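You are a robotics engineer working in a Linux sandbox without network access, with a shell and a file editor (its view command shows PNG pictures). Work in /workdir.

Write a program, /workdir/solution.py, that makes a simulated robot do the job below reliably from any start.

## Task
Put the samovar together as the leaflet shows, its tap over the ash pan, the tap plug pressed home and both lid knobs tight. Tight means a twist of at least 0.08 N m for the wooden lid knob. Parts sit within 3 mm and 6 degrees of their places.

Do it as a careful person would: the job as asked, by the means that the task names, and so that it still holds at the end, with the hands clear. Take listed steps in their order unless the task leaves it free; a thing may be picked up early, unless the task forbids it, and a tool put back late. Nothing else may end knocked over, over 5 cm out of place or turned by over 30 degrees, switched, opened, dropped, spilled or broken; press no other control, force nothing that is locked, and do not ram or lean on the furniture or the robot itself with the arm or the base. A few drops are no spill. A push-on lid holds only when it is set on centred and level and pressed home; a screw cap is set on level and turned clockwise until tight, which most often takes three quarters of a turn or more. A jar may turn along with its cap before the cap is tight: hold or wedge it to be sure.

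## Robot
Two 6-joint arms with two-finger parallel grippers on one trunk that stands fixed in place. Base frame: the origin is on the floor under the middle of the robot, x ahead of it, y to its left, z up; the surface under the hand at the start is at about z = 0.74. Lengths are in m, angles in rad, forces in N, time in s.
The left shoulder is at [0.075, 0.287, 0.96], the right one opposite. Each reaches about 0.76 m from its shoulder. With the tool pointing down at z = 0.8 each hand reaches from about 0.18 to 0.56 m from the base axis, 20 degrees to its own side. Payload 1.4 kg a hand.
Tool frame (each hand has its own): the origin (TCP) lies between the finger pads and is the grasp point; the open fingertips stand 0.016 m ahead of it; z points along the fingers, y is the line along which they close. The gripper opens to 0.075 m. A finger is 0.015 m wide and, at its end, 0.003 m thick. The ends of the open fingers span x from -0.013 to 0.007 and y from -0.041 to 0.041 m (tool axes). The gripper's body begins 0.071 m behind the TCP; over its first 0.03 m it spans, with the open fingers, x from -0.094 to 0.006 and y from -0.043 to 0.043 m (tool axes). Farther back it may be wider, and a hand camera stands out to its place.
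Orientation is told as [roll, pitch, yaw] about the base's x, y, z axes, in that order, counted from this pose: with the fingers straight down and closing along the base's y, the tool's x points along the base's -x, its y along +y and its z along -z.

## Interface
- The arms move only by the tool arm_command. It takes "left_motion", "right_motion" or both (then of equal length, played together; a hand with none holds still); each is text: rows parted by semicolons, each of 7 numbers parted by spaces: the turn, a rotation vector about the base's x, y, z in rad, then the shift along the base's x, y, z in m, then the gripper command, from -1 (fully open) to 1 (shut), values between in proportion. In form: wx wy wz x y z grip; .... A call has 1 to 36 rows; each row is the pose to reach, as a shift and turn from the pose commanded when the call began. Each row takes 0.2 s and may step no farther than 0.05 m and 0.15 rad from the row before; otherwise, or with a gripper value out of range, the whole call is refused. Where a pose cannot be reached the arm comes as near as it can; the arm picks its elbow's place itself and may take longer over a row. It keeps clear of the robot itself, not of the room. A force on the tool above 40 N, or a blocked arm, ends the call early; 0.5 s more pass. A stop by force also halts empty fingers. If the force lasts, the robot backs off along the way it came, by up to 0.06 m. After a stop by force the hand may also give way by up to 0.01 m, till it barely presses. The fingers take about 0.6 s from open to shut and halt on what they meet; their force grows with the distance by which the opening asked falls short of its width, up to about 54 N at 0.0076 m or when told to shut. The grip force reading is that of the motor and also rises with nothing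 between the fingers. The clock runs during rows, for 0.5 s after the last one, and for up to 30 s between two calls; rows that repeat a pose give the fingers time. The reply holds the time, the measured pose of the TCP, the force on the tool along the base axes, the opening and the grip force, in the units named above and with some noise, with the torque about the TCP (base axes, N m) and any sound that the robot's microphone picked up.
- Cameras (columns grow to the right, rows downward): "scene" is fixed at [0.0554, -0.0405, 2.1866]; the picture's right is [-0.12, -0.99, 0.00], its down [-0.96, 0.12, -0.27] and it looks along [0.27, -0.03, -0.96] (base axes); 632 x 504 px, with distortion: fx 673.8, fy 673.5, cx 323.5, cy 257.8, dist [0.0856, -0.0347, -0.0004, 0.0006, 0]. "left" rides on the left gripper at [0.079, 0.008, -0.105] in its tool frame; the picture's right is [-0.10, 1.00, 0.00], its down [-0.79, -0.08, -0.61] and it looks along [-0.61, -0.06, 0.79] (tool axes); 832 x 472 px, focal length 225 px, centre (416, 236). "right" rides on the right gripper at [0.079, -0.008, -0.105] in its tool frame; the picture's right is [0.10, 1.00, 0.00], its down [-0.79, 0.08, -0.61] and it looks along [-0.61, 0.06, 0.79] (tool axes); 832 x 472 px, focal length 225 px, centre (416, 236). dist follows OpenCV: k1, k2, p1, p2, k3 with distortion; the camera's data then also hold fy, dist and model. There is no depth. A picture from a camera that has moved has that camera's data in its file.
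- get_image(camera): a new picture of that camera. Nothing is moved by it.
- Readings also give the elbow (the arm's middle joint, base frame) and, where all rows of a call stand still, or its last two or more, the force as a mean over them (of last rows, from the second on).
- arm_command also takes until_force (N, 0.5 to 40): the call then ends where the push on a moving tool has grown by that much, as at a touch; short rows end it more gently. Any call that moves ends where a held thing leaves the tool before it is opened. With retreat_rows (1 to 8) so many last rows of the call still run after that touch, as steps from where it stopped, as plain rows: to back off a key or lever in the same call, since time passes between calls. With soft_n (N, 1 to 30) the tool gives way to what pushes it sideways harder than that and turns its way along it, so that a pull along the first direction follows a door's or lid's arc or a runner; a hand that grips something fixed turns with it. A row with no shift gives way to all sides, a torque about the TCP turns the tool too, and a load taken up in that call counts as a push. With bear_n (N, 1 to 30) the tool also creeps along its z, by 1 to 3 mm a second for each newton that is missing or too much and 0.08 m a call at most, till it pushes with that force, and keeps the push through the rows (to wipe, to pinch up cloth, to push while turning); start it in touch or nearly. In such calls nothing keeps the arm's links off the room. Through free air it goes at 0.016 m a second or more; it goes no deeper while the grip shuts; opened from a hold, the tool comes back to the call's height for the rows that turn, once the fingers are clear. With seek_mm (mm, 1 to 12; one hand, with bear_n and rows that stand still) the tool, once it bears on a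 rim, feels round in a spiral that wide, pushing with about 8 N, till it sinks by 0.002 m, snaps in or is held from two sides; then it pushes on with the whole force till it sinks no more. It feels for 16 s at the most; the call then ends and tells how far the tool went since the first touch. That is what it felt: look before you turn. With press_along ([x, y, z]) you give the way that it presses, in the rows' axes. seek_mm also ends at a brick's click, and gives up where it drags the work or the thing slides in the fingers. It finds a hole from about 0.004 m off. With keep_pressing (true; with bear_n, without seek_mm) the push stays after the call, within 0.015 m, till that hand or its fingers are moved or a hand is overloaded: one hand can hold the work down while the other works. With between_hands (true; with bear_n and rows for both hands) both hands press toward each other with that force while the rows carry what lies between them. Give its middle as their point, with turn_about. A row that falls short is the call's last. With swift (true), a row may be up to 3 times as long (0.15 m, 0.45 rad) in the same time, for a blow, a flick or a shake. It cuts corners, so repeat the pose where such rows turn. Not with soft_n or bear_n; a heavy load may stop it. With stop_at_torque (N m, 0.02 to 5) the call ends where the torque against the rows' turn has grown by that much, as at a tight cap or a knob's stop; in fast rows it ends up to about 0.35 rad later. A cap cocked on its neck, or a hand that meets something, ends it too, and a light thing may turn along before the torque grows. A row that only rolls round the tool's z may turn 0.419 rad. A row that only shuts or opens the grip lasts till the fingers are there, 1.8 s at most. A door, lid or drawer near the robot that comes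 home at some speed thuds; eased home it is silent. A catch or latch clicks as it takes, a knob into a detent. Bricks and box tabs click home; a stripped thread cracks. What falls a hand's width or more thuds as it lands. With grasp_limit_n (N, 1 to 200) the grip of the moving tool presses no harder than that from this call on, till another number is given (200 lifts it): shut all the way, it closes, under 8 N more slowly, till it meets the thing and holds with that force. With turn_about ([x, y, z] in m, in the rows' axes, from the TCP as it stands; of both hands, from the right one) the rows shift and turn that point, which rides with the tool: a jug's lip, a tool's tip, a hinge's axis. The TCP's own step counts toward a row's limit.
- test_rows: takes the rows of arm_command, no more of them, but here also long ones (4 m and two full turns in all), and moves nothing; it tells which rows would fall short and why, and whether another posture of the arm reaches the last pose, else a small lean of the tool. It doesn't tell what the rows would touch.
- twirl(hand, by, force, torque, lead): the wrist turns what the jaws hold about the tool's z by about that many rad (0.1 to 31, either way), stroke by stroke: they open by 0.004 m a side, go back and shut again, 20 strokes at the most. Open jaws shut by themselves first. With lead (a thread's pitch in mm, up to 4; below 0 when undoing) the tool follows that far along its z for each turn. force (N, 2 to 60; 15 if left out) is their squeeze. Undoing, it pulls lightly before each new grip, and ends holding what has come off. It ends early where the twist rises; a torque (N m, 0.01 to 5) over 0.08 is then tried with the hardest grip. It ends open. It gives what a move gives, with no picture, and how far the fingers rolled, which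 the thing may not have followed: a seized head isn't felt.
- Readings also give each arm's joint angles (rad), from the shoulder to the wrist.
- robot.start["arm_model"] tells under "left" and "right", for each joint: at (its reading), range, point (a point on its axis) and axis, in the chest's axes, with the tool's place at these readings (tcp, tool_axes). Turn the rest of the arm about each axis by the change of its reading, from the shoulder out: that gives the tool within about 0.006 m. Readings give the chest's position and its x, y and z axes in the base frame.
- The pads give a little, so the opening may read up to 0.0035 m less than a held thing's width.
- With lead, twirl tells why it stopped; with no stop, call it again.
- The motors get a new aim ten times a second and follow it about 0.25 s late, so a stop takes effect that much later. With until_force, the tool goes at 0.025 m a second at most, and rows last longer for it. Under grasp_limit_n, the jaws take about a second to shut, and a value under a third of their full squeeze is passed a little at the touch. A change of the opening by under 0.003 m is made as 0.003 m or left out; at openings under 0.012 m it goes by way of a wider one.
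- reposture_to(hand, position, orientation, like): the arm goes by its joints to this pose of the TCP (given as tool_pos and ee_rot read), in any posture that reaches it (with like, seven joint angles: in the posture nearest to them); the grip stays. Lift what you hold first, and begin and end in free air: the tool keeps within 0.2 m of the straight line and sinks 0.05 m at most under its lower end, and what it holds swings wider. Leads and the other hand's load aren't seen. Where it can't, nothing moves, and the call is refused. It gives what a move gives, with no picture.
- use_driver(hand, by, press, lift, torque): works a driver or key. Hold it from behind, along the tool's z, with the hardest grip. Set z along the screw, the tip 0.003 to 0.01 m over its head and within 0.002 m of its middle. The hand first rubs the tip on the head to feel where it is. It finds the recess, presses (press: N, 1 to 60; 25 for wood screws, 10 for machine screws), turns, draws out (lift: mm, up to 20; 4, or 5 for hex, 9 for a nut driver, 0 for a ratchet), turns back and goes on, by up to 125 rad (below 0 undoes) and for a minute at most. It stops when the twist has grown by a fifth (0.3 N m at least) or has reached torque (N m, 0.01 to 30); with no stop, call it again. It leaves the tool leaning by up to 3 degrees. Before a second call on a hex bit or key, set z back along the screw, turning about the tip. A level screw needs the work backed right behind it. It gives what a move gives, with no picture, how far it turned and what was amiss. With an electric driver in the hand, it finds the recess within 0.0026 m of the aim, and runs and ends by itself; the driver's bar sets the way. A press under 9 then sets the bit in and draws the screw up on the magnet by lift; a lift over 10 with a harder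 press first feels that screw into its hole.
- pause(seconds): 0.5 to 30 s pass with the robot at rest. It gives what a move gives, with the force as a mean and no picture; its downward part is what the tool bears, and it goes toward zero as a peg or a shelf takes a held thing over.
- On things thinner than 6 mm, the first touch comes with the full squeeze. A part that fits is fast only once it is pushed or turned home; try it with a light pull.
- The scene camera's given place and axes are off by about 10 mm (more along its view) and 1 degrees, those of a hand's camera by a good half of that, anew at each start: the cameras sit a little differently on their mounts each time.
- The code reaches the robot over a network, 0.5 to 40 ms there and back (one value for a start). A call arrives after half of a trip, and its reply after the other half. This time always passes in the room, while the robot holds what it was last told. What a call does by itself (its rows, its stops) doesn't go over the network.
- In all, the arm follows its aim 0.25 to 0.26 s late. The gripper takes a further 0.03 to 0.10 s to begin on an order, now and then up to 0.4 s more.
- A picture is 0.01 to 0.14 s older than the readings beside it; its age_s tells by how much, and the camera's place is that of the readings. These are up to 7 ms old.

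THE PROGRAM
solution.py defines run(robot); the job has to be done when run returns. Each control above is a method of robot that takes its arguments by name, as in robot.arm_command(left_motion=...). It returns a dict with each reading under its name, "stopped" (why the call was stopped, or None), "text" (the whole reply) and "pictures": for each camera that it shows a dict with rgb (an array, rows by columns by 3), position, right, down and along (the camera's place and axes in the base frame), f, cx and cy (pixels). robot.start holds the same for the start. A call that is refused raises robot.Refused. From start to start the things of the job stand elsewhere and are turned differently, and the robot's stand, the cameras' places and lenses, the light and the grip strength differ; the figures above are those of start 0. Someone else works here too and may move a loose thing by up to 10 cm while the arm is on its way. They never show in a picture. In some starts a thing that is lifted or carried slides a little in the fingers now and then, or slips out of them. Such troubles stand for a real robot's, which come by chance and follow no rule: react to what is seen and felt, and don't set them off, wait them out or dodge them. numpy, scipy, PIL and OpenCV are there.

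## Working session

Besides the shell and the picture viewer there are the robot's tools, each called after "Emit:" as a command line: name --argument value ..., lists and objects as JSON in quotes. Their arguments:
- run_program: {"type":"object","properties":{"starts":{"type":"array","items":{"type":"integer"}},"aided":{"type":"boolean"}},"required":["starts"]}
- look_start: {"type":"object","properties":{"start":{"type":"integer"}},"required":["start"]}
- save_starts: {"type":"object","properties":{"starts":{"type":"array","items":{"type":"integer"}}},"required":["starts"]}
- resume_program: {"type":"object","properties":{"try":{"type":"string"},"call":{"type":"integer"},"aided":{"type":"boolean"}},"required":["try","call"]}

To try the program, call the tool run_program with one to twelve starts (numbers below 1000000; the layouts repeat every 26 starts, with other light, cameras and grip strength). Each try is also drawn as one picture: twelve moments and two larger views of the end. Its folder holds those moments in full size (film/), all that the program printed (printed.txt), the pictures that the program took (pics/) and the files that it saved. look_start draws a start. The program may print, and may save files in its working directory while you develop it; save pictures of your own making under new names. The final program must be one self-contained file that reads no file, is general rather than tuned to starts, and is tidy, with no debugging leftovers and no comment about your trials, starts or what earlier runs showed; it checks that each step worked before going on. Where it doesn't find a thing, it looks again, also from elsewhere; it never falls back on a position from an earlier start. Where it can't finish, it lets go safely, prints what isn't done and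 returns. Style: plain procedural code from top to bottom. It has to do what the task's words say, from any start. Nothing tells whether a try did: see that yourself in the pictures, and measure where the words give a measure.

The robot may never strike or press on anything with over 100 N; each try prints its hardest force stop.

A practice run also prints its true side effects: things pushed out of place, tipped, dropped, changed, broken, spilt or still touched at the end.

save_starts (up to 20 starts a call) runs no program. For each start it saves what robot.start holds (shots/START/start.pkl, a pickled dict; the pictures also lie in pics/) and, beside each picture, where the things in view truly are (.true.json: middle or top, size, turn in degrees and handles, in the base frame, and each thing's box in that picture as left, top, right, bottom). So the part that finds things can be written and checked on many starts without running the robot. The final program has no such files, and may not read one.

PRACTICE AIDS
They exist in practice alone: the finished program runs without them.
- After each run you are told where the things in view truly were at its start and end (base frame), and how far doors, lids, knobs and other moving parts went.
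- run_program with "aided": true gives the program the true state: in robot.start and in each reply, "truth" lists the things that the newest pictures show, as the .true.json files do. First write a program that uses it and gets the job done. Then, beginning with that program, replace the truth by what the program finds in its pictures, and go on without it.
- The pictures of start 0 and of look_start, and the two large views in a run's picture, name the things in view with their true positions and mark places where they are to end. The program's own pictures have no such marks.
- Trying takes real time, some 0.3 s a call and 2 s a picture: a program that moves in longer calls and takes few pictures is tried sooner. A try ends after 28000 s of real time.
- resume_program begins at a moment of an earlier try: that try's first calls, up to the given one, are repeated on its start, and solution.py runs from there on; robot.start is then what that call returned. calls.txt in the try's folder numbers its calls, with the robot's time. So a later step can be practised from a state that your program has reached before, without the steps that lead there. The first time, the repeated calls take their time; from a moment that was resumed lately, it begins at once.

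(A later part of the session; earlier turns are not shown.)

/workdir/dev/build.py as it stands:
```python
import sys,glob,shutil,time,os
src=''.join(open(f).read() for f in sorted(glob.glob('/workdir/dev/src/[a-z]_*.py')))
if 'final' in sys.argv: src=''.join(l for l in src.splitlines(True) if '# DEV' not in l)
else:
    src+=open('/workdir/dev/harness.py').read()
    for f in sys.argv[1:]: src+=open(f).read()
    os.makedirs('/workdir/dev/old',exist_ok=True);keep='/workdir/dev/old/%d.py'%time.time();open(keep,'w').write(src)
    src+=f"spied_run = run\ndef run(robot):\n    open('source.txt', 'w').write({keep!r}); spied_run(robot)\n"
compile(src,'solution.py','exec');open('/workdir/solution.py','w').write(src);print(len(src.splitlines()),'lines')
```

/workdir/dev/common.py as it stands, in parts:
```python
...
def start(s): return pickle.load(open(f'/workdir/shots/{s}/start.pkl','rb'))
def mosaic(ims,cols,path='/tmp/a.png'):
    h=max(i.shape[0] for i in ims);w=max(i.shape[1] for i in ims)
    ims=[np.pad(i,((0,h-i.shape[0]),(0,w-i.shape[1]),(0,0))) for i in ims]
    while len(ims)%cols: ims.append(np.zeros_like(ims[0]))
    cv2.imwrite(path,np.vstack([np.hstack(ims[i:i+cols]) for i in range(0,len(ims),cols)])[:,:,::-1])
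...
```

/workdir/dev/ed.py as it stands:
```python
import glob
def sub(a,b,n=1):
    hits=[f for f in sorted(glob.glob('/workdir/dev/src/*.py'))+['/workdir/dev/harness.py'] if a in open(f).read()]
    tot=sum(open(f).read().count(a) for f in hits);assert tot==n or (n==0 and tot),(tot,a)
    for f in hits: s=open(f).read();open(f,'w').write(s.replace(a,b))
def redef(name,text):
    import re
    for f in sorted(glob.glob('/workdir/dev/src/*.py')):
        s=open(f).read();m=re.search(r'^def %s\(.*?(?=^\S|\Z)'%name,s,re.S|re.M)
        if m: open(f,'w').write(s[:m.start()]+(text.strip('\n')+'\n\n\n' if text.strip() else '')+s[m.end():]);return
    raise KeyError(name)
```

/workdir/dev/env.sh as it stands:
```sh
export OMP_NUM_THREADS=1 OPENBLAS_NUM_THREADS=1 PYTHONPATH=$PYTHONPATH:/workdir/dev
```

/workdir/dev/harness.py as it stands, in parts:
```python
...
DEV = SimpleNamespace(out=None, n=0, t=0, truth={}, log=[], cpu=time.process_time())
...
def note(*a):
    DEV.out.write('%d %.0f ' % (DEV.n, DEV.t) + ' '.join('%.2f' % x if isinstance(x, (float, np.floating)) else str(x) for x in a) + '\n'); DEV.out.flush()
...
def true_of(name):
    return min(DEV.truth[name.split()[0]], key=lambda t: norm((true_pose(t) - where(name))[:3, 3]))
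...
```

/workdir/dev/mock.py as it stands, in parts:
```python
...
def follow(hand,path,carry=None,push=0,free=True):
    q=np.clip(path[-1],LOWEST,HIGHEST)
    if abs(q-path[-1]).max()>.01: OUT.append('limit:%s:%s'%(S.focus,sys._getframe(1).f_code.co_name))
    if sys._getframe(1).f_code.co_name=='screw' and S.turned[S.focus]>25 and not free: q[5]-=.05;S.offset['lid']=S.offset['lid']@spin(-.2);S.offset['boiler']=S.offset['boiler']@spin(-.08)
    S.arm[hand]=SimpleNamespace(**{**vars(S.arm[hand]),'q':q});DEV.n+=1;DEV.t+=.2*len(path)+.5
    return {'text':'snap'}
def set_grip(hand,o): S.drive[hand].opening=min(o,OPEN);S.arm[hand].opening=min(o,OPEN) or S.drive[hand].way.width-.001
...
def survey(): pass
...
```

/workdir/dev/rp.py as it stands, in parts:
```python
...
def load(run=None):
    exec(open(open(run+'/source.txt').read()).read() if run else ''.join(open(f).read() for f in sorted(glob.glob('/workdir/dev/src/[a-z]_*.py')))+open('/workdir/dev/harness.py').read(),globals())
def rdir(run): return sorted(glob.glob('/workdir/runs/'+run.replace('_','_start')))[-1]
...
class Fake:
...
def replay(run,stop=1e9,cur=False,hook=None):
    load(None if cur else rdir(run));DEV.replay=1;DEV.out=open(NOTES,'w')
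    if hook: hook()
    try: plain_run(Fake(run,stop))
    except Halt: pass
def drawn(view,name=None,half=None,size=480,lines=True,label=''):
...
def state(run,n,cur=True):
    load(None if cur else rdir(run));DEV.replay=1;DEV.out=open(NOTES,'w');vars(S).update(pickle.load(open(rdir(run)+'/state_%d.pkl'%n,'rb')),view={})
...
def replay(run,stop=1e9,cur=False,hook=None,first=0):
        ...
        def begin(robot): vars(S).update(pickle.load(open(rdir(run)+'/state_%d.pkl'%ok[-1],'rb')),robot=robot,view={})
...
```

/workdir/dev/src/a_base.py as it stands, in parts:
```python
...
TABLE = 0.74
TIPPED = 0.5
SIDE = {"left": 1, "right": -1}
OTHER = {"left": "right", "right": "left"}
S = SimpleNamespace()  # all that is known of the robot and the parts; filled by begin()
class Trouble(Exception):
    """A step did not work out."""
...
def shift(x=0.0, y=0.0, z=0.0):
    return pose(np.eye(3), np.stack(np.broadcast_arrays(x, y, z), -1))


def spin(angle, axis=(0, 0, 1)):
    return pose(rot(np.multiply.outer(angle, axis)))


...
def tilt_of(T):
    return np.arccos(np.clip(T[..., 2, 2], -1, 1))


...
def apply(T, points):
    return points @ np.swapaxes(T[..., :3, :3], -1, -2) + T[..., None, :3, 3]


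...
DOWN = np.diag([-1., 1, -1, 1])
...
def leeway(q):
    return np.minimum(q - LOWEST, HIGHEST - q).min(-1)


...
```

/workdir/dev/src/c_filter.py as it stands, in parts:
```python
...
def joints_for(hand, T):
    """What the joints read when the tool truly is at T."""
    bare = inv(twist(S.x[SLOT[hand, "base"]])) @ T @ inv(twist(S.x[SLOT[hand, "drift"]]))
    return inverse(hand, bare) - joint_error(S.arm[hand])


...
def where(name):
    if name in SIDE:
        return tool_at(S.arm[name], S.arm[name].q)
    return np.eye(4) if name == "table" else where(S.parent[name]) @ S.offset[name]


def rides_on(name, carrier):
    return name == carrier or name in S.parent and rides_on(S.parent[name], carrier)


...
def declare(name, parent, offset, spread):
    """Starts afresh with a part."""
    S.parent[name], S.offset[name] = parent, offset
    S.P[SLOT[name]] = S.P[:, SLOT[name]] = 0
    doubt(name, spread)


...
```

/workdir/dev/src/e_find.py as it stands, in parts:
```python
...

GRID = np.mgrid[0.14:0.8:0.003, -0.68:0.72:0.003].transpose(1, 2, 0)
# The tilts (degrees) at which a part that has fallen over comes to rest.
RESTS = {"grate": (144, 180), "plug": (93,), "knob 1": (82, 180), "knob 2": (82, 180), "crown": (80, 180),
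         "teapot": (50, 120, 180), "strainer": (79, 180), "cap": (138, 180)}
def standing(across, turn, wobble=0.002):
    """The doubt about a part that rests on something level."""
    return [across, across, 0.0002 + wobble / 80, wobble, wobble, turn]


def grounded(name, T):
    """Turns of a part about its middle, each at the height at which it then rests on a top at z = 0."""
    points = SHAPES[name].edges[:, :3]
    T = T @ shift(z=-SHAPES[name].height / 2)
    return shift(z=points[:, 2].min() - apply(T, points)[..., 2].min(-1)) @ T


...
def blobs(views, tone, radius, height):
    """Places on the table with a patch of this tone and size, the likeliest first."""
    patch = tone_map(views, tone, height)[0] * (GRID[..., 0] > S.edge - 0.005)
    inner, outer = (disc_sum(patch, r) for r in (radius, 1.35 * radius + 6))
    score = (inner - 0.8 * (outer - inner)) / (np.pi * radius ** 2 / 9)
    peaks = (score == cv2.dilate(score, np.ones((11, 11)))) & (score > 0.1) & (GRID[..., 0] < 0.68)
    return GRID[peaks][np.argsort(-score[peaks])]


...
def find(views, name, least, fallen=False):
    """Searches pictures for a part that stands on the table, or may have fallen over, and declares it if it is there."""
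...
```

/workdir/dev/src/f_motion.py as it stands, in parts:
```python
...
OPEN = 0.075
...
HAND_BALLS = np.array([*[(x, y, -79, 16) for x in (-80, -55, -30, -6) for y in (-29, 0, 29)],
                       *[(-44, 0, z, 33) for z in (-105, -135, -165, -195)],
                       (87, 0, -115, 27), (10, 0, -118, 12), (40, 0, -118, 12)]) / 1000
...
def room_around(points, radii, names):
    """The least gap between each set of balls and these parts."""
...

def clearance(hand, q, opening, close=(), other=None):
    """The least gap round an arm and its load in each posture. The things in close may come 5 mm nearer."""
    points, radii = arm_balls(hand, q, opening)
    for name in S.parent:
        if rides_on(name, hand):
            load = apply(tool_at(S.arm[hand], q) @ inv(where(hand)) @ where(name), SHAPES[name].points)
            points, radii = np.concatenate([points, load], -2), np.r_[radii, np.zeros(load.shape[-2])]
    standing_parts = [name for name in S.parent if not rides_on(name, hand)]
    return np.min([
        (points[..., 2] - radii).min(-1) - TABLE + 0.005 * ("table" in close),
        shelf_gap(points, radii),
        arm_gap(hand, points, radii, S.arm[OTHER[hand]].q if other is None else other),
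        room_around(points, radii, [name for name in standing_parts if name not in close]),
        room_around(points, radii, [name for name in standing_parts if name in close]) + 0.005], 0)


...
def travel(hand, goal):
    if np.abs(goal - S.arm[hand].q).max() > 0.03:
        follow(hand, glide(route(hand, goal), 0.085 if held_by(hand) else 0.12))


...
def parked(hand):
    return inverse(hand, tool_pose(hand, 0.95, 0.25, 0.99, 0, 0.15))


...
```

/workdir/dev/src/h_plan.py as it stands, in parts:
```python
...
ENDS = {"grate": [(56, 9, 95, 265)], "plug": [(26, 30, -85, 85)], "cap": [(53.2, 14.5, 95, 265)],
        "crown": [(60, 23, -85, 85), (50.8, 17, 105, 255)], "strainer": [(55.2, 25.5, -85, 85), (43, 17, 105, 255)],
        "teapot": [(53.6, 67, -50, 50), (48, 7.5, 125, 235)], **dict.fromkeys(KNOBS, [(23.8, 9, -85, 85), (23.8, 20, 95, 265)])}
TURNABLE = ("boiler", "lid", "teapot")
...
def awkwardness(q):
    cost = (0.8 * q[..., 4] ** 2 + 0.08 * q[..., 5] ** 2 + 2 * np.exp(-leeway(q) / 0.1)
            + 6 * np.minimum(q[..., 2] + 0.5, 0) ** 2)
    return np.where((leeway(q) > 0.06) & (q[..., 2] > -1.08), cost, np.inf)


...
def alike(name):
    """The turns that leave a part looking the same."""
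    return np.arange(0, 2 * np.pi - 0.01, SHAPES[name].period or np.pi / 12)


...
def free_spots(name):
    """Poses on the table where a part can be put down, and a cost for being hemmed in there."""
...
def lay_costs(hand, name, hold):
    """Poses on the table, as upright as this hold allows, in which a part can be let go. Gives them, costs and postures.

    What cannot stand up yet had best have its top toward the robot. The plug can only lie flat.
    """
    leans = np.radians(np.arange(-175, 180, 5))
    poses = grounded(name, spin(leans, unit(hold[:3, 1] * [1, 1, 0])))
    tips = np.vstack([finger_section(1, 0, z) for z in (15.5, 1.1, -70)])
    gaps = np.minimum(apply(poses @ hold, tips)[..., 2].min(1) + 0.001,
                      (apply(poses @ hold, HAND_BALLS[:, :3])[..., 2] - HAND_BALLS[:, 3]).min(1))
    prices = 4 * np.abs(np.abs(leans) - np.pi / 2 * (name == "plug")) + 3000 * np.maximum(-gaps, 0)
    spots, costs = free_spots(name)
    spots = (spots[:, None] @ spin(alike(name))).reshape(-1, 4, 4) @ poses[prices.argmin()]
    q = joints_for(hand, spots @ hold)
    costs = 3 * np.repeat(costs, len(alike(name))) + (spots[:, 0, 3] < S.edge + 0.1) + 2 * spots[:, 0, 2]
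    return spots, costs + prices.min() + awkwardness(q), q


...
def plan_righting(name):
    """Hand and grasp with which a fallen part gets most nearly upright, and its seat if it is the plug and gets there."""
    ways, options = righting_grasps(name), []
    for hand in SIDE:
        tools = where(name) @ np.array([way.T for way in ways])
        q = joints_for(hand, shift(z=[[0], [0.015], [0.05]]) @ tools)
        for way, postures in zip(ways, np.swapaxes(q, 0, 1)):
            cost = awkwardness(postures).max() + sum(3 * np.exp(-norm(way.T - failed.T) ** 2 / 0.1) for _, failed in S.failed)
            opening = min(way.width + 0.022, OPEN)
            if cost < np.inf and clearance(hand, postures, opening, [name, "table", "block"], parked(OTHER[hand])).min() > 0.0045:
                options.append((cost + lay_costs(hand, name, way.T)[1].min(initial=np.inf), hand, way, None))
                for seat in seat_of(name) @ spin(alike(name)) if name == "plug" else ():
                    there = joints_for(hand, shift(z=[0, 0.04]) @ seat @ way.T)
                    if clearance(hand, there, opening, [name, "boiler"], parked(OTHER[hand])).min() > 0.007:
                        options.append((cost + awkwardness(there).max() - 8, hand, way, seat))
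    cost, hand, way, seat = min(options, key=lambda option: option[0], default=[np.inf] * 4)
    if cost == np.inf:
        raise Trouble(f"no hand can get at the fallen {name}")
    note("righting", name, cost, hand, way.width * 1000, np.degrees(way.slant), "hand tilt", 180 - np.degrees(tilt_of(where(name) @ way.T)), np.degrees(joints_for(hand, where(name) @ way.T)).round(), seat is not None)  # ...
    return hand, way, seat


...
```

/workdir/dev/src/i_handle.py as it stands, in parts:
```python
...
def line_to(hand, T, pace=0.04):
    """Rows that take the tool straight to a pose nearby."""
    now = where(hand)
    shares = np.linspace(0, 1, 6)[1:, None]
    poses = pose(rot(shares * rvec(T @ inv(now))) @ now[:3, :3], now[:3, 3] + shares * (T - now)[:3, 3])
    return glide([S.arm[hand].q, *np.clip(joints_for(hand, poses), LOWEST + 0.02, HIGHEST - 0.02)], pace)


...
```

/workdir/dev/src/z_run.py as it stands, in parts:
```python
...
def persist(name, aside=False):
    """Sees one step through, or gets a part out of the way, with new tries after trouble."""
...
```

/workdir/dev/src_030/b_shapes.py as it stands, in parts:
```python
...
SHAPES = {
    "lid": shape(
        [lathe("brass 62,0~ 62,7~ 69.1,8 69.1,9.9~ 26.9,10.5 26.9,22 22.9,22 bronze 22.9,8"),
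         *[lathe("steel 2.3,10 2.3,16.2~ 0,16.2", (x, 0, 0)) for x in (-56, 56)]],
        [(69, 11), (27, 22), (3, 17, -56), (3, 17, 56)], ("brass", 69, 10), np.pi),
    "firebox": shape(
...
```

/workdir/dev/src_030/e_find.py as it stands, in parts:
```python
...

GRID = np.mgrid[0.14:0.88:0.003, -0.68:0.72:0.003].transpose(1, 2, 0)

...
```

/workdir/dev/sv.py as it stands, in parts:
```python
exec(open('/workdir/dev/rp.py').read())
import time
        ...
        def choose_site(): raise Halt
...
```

View /tmp/b.png

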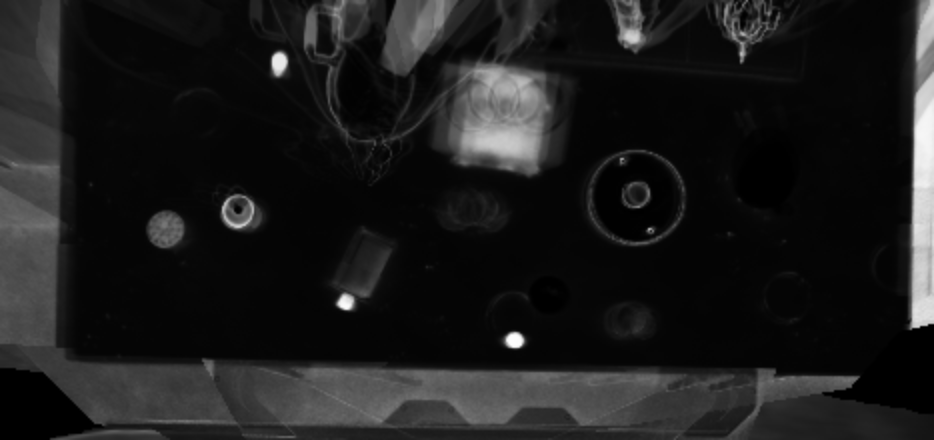

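```bash
cd /workdir/dev; . env.sh; cat > e1.py <<'E'
from ed import *
sub(' & (GRID[..., 0] < 0.68)','')
sub('0.14:0.8:0.003','0.14:0.88:0.003')
E
python e1.py; cat > /tmp/t.py <<'E'
exec(open('/workdir/dev/rp.py').read())
import time
V=[]
def hook():
    global picture
    p0=picture
    def picture(h): V.append(p0(h));return V[-1]
replay('030_0',685,hook=hook,first=670)
st=dict(vars(S));load();vars(S).update(st);DEV.out=sys.stdout
t0=time.time();print(find(V[-2:],'teapot',.38,True),time.time()-t0)
mosaic([drawn(v,'teapot') for v in V[-2:]],2)
t0=time.time();h,w,s=plan_righting('teapot');print(time.time()-t0)
sp,c,q=lay_costs(h,'teapot',w.T);i=c.argmin();print(c[i],sp[i],np.degrees(q[i]))
E
python /tmp/t.py
```

```text
Trying again, since the right arm stopped in row 7 (right hand): the held thing left the tool.
0 0 find teapot [49.4 -49.1] [50.3 -48.8] tilt 0 toward 0 0.15 2
0 0 find teapot [74.3 -41.6] [72.6 -40.8] tilt 0 toward 0 0.01 1
0 0 turn teapot 150.00 98.82 [-72.8 -76.8 -78.1]
0 0 find teapot [49.4 -46.2] [46.8 -49.8] tilt 50 toward 18 0.51 2
0 0 turn teapot 115.00 37.34 [-0.3 -0.3 -1.7]
0 0 find teapot [49.4 -45.8] [52.4 -48.2] tilt 120 toward -164 0.26 2
0 0 find teapot [49.4 -49.1] [49.5 -49.3] tilt 180 toward -90 0.17 2
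True 1.447141408920288Traceback (most recent call last):
  File "/tmp/t.py", line 12, in <module>
    t0=time.time();h,w,s=plan_righting('teapot');print(time.time()-t0)
                         ~~~~~~~~~~~~~^^^^^^^^^^
  File "<string>", line 1475, in plan_righting
Trouble: no hand can get at the fallen teapot
```

View /tmp/a.png

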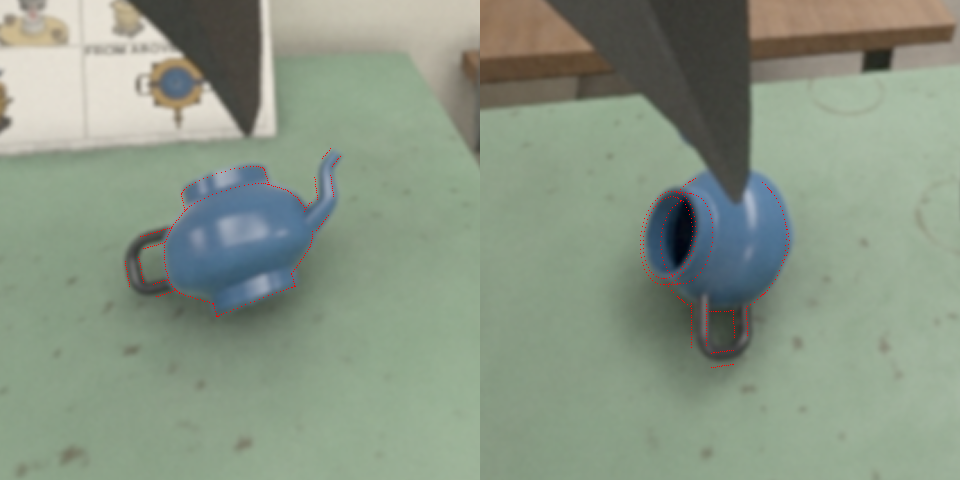

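```bash
cd /workdir/dev; . env.sh; cat > e1.py <<'E'
from ed import *
sub('[(53.6, 67, -50, 50), (48, 7.5, 125, 235)]','[(53.6, 67, -50, 90), (48, 7.5, 130, 270)]')
sub('(50.8, 17, 105, 255)','(50.8, 17, 105, 265)')
sub('(43, 17, 105, 255)','(43, 17, 105, 265)')
sub('def clearance(hand, q, opening, close=(), other=None):','def clearance(hand, q, opening, close=(), other=None, without=None):')
sub('if not rides_on(name, hand)]','if not rides_on(name, hand) and name != without]')
sub('''            opening = min(way.width + 0.022, OPEN)
            if cost < np.inf and clearance(hand, postures, opening, [name, "table", "block"], parked(OTHER[hand])).min() > 0.0045:
''','''            opening, by_foot = min(way.width + 0.022, OPEN), way.slant > 1.6
            if cost < np.inf and clearance(hand, postures, opening, [name, "table", "block"], parked(OTHER[hand]),
                                           by_foot and name).min() > 0.0045:
''')
E
python e1.py; cat > rt.py <<'E'
"""righting planner on random poses"""
exec(open('/workdir/dev/rp.py').read())
import time
rng=__import__('numpy').random.default_rng(int(sys.argv[1]))
SHED={'teapot':(34,78,148),'crown':(49,118),'strainer':(55,123),'knob 1':(35,125),'cap':(83,164),'grate':(82,161),'plug':(-1,)}
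for name in sys.argv[2:]:
  for run in ('030_0','030_24'):
    n=[int(l.split()[0]) for l in open(rdir(run)+'/notes.txt') if 'CHECKPOINT '+name in l][-1]
    state(run,n);S.failed=[]
    for h in SIDE: S.arm[h].q=parked(h)
    home=where(name)[:2,3]
    for tilt0 in RESTS[name]:
      out=[];t0=time.time()
      for head in range(0,360,45):
        xy=home+.05*np.array([np.cos(np.radians(head)),np.sin(np.radians(head))]);tilt=tilt0;hd=np.radians(head);s=''
        for step in range(5):
            declare(name,'table',shift(*xy,TABLE)@spin(hd+np.pi/2)@grounded(name,spin(np.radians(tilt),(1,0,0))),standing(.001,.01))
            try: h,w,seat=plan_righting(name)
            except Trouble: s+='X';break
            if seat is not None: s+='seat';break
            sp,c,q=lay_costs(h,name,w.T);T=sp[c.argmin()];t=np.degrees(tilt_of(T));s+='%.0f,'%t
            tilt=(0,*RESTS[name])[sum(t>x for x in SHED[name])];xy=apply(T,SHAPES[name].middle)[0,:2];hd=np.arctan2(T[1,2],T[0,2])
            if not tilt: break
        out.append(s)
      print(name,home*100,tilt0,*out,'%.0fs'%(time.time()-t0),flush=True)
E
(python rt.py 0 teapot plug grate > /tmp/o1 2>&1 & python rt.py 0 crown strainer "knob 1" cap > /tmp/o2 2>&1; wait); cat /tmp/o1 /tmp/o2
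```

```text
teapot [45.4 -50.1] 50 0, 0, 0, 0, 0, 0, 0, 0, 9s
teapot [45.4 -50.1] 120 75,0, 60,X 20, 45,X 45,X 0, 70,X 75,0, 12s
teapot [45.4 -50.1] 180 60,X 55,X 55,X 60,X 60,X 60,X 60,X 60,X 63s
teapot [48.2 -33.4] 50 0, 0, 0, 0, 0, 0, 0, 0, 8s
teapot [48.2 -33.4] 120 75,0, 75,0, 10, 0, 45,0, 0, 20, 75,0, 12s
teapot [48.2 -33.4] 180 60,0, 60,0, 55,0, 60,0, 60,0, 60,0, 60,0, 60,0, 61s
plug [38.7 20.4] 93 90,X 90,seat seat seat seat seat X 90,X 1s
plug [30.4 45.7] 93 90,X 90,X seat 90,seat X 90,seat seat seat 0s
grate [35.7 37.1] 144 80, 70, 55, 45, 75, 45, 65, 70, 1s
grate [35.7 37.1] 180 85,45, 85,45, 85,45, 85,45, 85,45, 85,45, 85,45, 85,45, 4s
grate [36.4 55.3] 144 90,75, 90,75, 80, 45, 65, 45, 55, 65, 1s
grate [36.4 55.3] 180 85,85,85,85,85, 85,85,85,85,85, 85,85,85,85,85, 85,85,85,85,85, 85,85,85,85,85, 85,85,85,85,85, 85,85,85,85,85, 85,85,85,85,85, 4s
crown [35.1 -37.8] 80 20, 0, 0, 0, 45, 0, 10, 20, 1s
crown [35.1 -37.8] 180 75,0, 75,0, 75,0, 75,0, 75,0, 75,0, 75,0, 75,0, 7s
crown [46.8 46.0] 80 50,20, 50,20, 30, 0, 0, 0, 0, 30, 1s
crown [46.8 46.0] 180 75,30, 75,30, 75,30, 75,30, 75,30, 75,30, 75,30, 75,30, 6s
Traceback (most recent call last):
  File "/workdir/dev/rt.py", line 8, in <module>
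    n=[int(l.split()[0]) for l in open(rdir(run)+'/notes.txt') if 'CHECKPOINT '+name in l][-1]
      ~~~~~~~~~~~~~~~~~~~~~~~~~~~~~~~~~~~~~~~~~~~~~~~~~~~~~~~~~~~~~~~~~~~~~~~~~~~~~~~~~~~~^^^^
IndexError: list index out of range
```

```bash
cd /workdir/dev; . env.sh; cat > e1.py <<'E'
from ed import *
sub('''    costs = 3 * np.repeat(costs, len(alike(name))) + (spots[:, 0, 3] < S.edge + 0.1) + 2 * spots[:, 0, 2]
    return''','''    costs = 3 * np.repeat(costs, len(alike(name))) + 2 * (spots[:, 0, 3] < max(S.edge + 0.07, 0.3))
    if tilt_of(poses[prices.argmin()]) > TIPPED:
        toward_top = shift(spots[:, 0, 3], spots[:, 1, 3], TABLE) @ spin(np.arctan2(spots[:, 1, 2], spots[:, 0, 2]))
        tools = toward_top @ shift(0.04, 0, 0.03) @ spin(0.65, (0, 1, 0)) @ spin([[0], [np.pi]]) @ DOWN
        room = room_around(apply(tools, HAND_BALLS[:, :3]), HAND_BALLS[:, 3], [other for other in S.parent if other != name])
        again = np.min([awkwardness(joints_for(each, tools)) for each in SIDE], 0) + 100 * (0.05 - room)
        costs = costs + np.minimum(again.min(0), 8)
    return''')
sub("What cannot stand up yet had best have its top toward the robot. The plug can only lie flat.","What cannot stand up yet has to lie handy for a grasp that leans toward its top. The plug can only lie flat.")
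E
python e1.py; sed -i "s/for run in ('030_0','030_24')/for run in ('030_16','030_24')/; s/range(0,360,45)/range(0,360,45 if tilt0<180 else 120)/" rt.py
(python rt.py 0 teapot plug grate > /tmp/o1 2>&1 & python rt.py 0 crown strainer "knob 1" cap > /tmp/o2 2>&1; wait); cat /tmp/o1 /tmp/o2
```

```text
teapot [54.0 -38.5] 50 10, 10, 0, 0, 0, 0, 0, 10, 7s
teapot [54.0 -38.5] 120 85,20, 85,20, 20, 45,0, 45,0, 0, 60,0, 85,20, 15s
teapot [54.0 -38.5] 180 60,0, 55,0, 60,0, 24s
teapot [48.2 -33.4] 50 0, 0, 0, 0, 0, 0, 0, 0, 9s
teapot [48.2 -33.4] 120 75,0, 75,0, 10, 0, 45,0, 0, 20, 75,0, 13s
teapot [48.2 -33.4] 180 60,0, 55,0, 60,0, 35s
plug [36.0 29.2] 93 seat seat seat seat 90,seat seat seat seat 2s
plug [30.4 45.7] 93 90,seat 90,seat seat 90,seat X 90,seat seat seat 2s
grate [36.6 21.6] 144 80, X 45, X 65, X 55, 115,45, 2s
grate [36.6 21.6] 180 85,45, 85,45, 85,45, 7s
grate [36.4 55.3] 144 90,55, 90,55, 80, 45, 65, 45, 55, 65, 4s
grate [36.4 55.3] 180 80, 80, 80, 6s
crown [38.9 -41.9] 80 20, 20, 10, 0, 0, 0, 0, 20, 2s
crown [38.9 -41.9] 180 75,0, 80,0, 75,0, 8s
crown [46.8 46.0] 80 50,0, 50,0, 30, 0, 0, 0, 0, 30, 3s
crown [46.8 46.0] 180 75,0, 75,0, 75,0, 12s
strainer [32.9 -32.4] 79 0, 20, 20, 0, 30, 0, 0, 0, 3s
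strainer [32.9 -32.4] 180 85,0, 85,0, 85,0, 11s
strainer [27.6 -5.9] 79 0, 10, 55,0, 45, 45, 45, 0, 0, 4s
strainer [27.6 -5.9] 180 85,0, 85,0, 85,0, 13s
knob 1 [44.0 22.2] 82 35, 25, 0, 0, 0, 0, 0, 25, 3s
knob 1 [44.0 22.2] 180 90,0, 90,0, 90,0, 13s
knob 1 [21.2 30.6] 82 0, 0, 0, X X X 50,0, X 2s
knob 1 [21.2 30.6] 180 90,0, 90,0, 90,0, 5s
cap [36.2 -22.8] 138 75, 125,45, 125,45, 115,45, 65, 50, 45, 55, 5s
cap [36.2 -22.8] 180 80, 80, 80, 6s
cap [22.2 -28.2] 138 45, 45, 45, 125,45, 125,45, 125,45, 45, 45, 8s
cap [22.2 -28.2] 180 80, 80, 80, 6s
```

```bash
cd /workdir/dev; . env.sh; cat > drop.py <<'E'

real_pick = pick
def pick(hand, name, way):
    real_pick(hand, name, way)
    if name in DEV.to_drop:
        DEV.to_drop.remove(name); DEV.troubles = 0; rng = DEV.rng
        spots, costs = free_spots(name); c = costs + 2 * np.abs(spots[:, 0, 3] - .43) + np.abs(np.abs(spots[:, 1, 3]) - .3) * .5
        N = 30000; i = rng.integers(len(spots), size=N); z = rng.uniform(.03, .14, N)
        tools = shift(spots[i, 0, 3], spots[i, 1, 3], TABLE + z) @ spin(rng.uniform(-3.2, 3.2, N)) @ spin(-rng.uniform(-1.7, 1.8, N), (0, 1, 0)) @ DOWN
        q = joints_for(hand, tools); want = np.radians(rng.uniform(110, 150) if name in ('cap', 'grate') else rng.uniform(65, 150) if name != 'plug' else rng.uniform(20, 50))
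        cost = 3 * c[i] + 3 * np.abs(tilt_of(tools @ S.offset[name]) - want) + 15 * z + np.where((leeway(q) > .08) & (q[:, 2] > -.9), 0, np.inf)
        best = np.argsort(cost)[:600]; k = best[np.argmax(clearance(hand, q[best], OPEN) > .012)]
        travel(hand, q[k]); note('DROP', name, np.degrees(tilt_of(where(name))), where(name)[:3, 3] * 100)
        set_grip(hand, OPEN); S.drive[hand].carry = 0; held = S.offset[name]; del S.parent[name]
        follow(hand, line_to(hand, shift(z=.05) @ where(hand))); set_grip(hand, 0); S.parent[name] = hand
        raise Trouble('test drop')
real_find_again = find_again
def find_again(name):
    try: real_find_again(name)
    finally: DEV.fresh = DEV.truth; t = true_of(name); note('FOUND', name, 'tilt %.0f' % np.degrees(tilt_of(where(name))), apply(where(name), SHAPES[name].middle)[0] * 1000, 'true', t['tilt'], t['centre'])
E
cat > drop1.py <<'E'
def plain_run(robot):
    key = int(sum(robot.start['left_tool_pos']) * 1e4 + sum(robot.start['right_tool_pos']) * 1e4); DEV.rng = np.random.default_rng(key)
    begin(robot); survey(); blocking = choose_site()
    sets = [['teapot', 'knob 1'], ['crown', 'cap', 'knob 2'], ['strainer', 'grate', 'teapot'], ['plug']]
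    DEV.to_drop = list(sets[key % 4]); print(DEV.to_drop)
    if DEV.to_drop == ['plug']:
        for name in blocking: persist(name, aside=True)
        for name in ['firebox', 'boiler', 'plug']: persist(name); S.done.append(name)
    else:
        for name in list(DEV.to_drop):
            try:
                persist(name, aside=True)
                for _ in range(3):
                    if tilt_of(where(name)) > TIPPED: persist(name, aside=True)
            except (Trouble, AssertionError) as e: print('FAILED', name, e); S.missed[name] = 0; DEV.troubles = 0
            print(name, 'tilt', true_of(name)['tilt'])
E
python build.py drop.py drop1.py; python mock.py 1; python - <<'E'
from common import start
for s in range(26):
    r=start(s);print(s,int(sum(r['left_tool_pos'])*1e4+sum(r['right_tool_pos'])*1e4)%4,end='; ')
E
```

```text
2281 lines
1 [38 14] 180 12 894
0 1; 1 0; 2 0; 3 0; 4 1; 5 2; 6 1; 7 3; 8 2; 9 1; 10 1; 11 0; 12 0; 13 3; 14 0; 15 0; 16 1; 17 2; 18 0; 19 2; 20 2; 21 2; 22 2; 23 0; 24 0; 25 2; 
```

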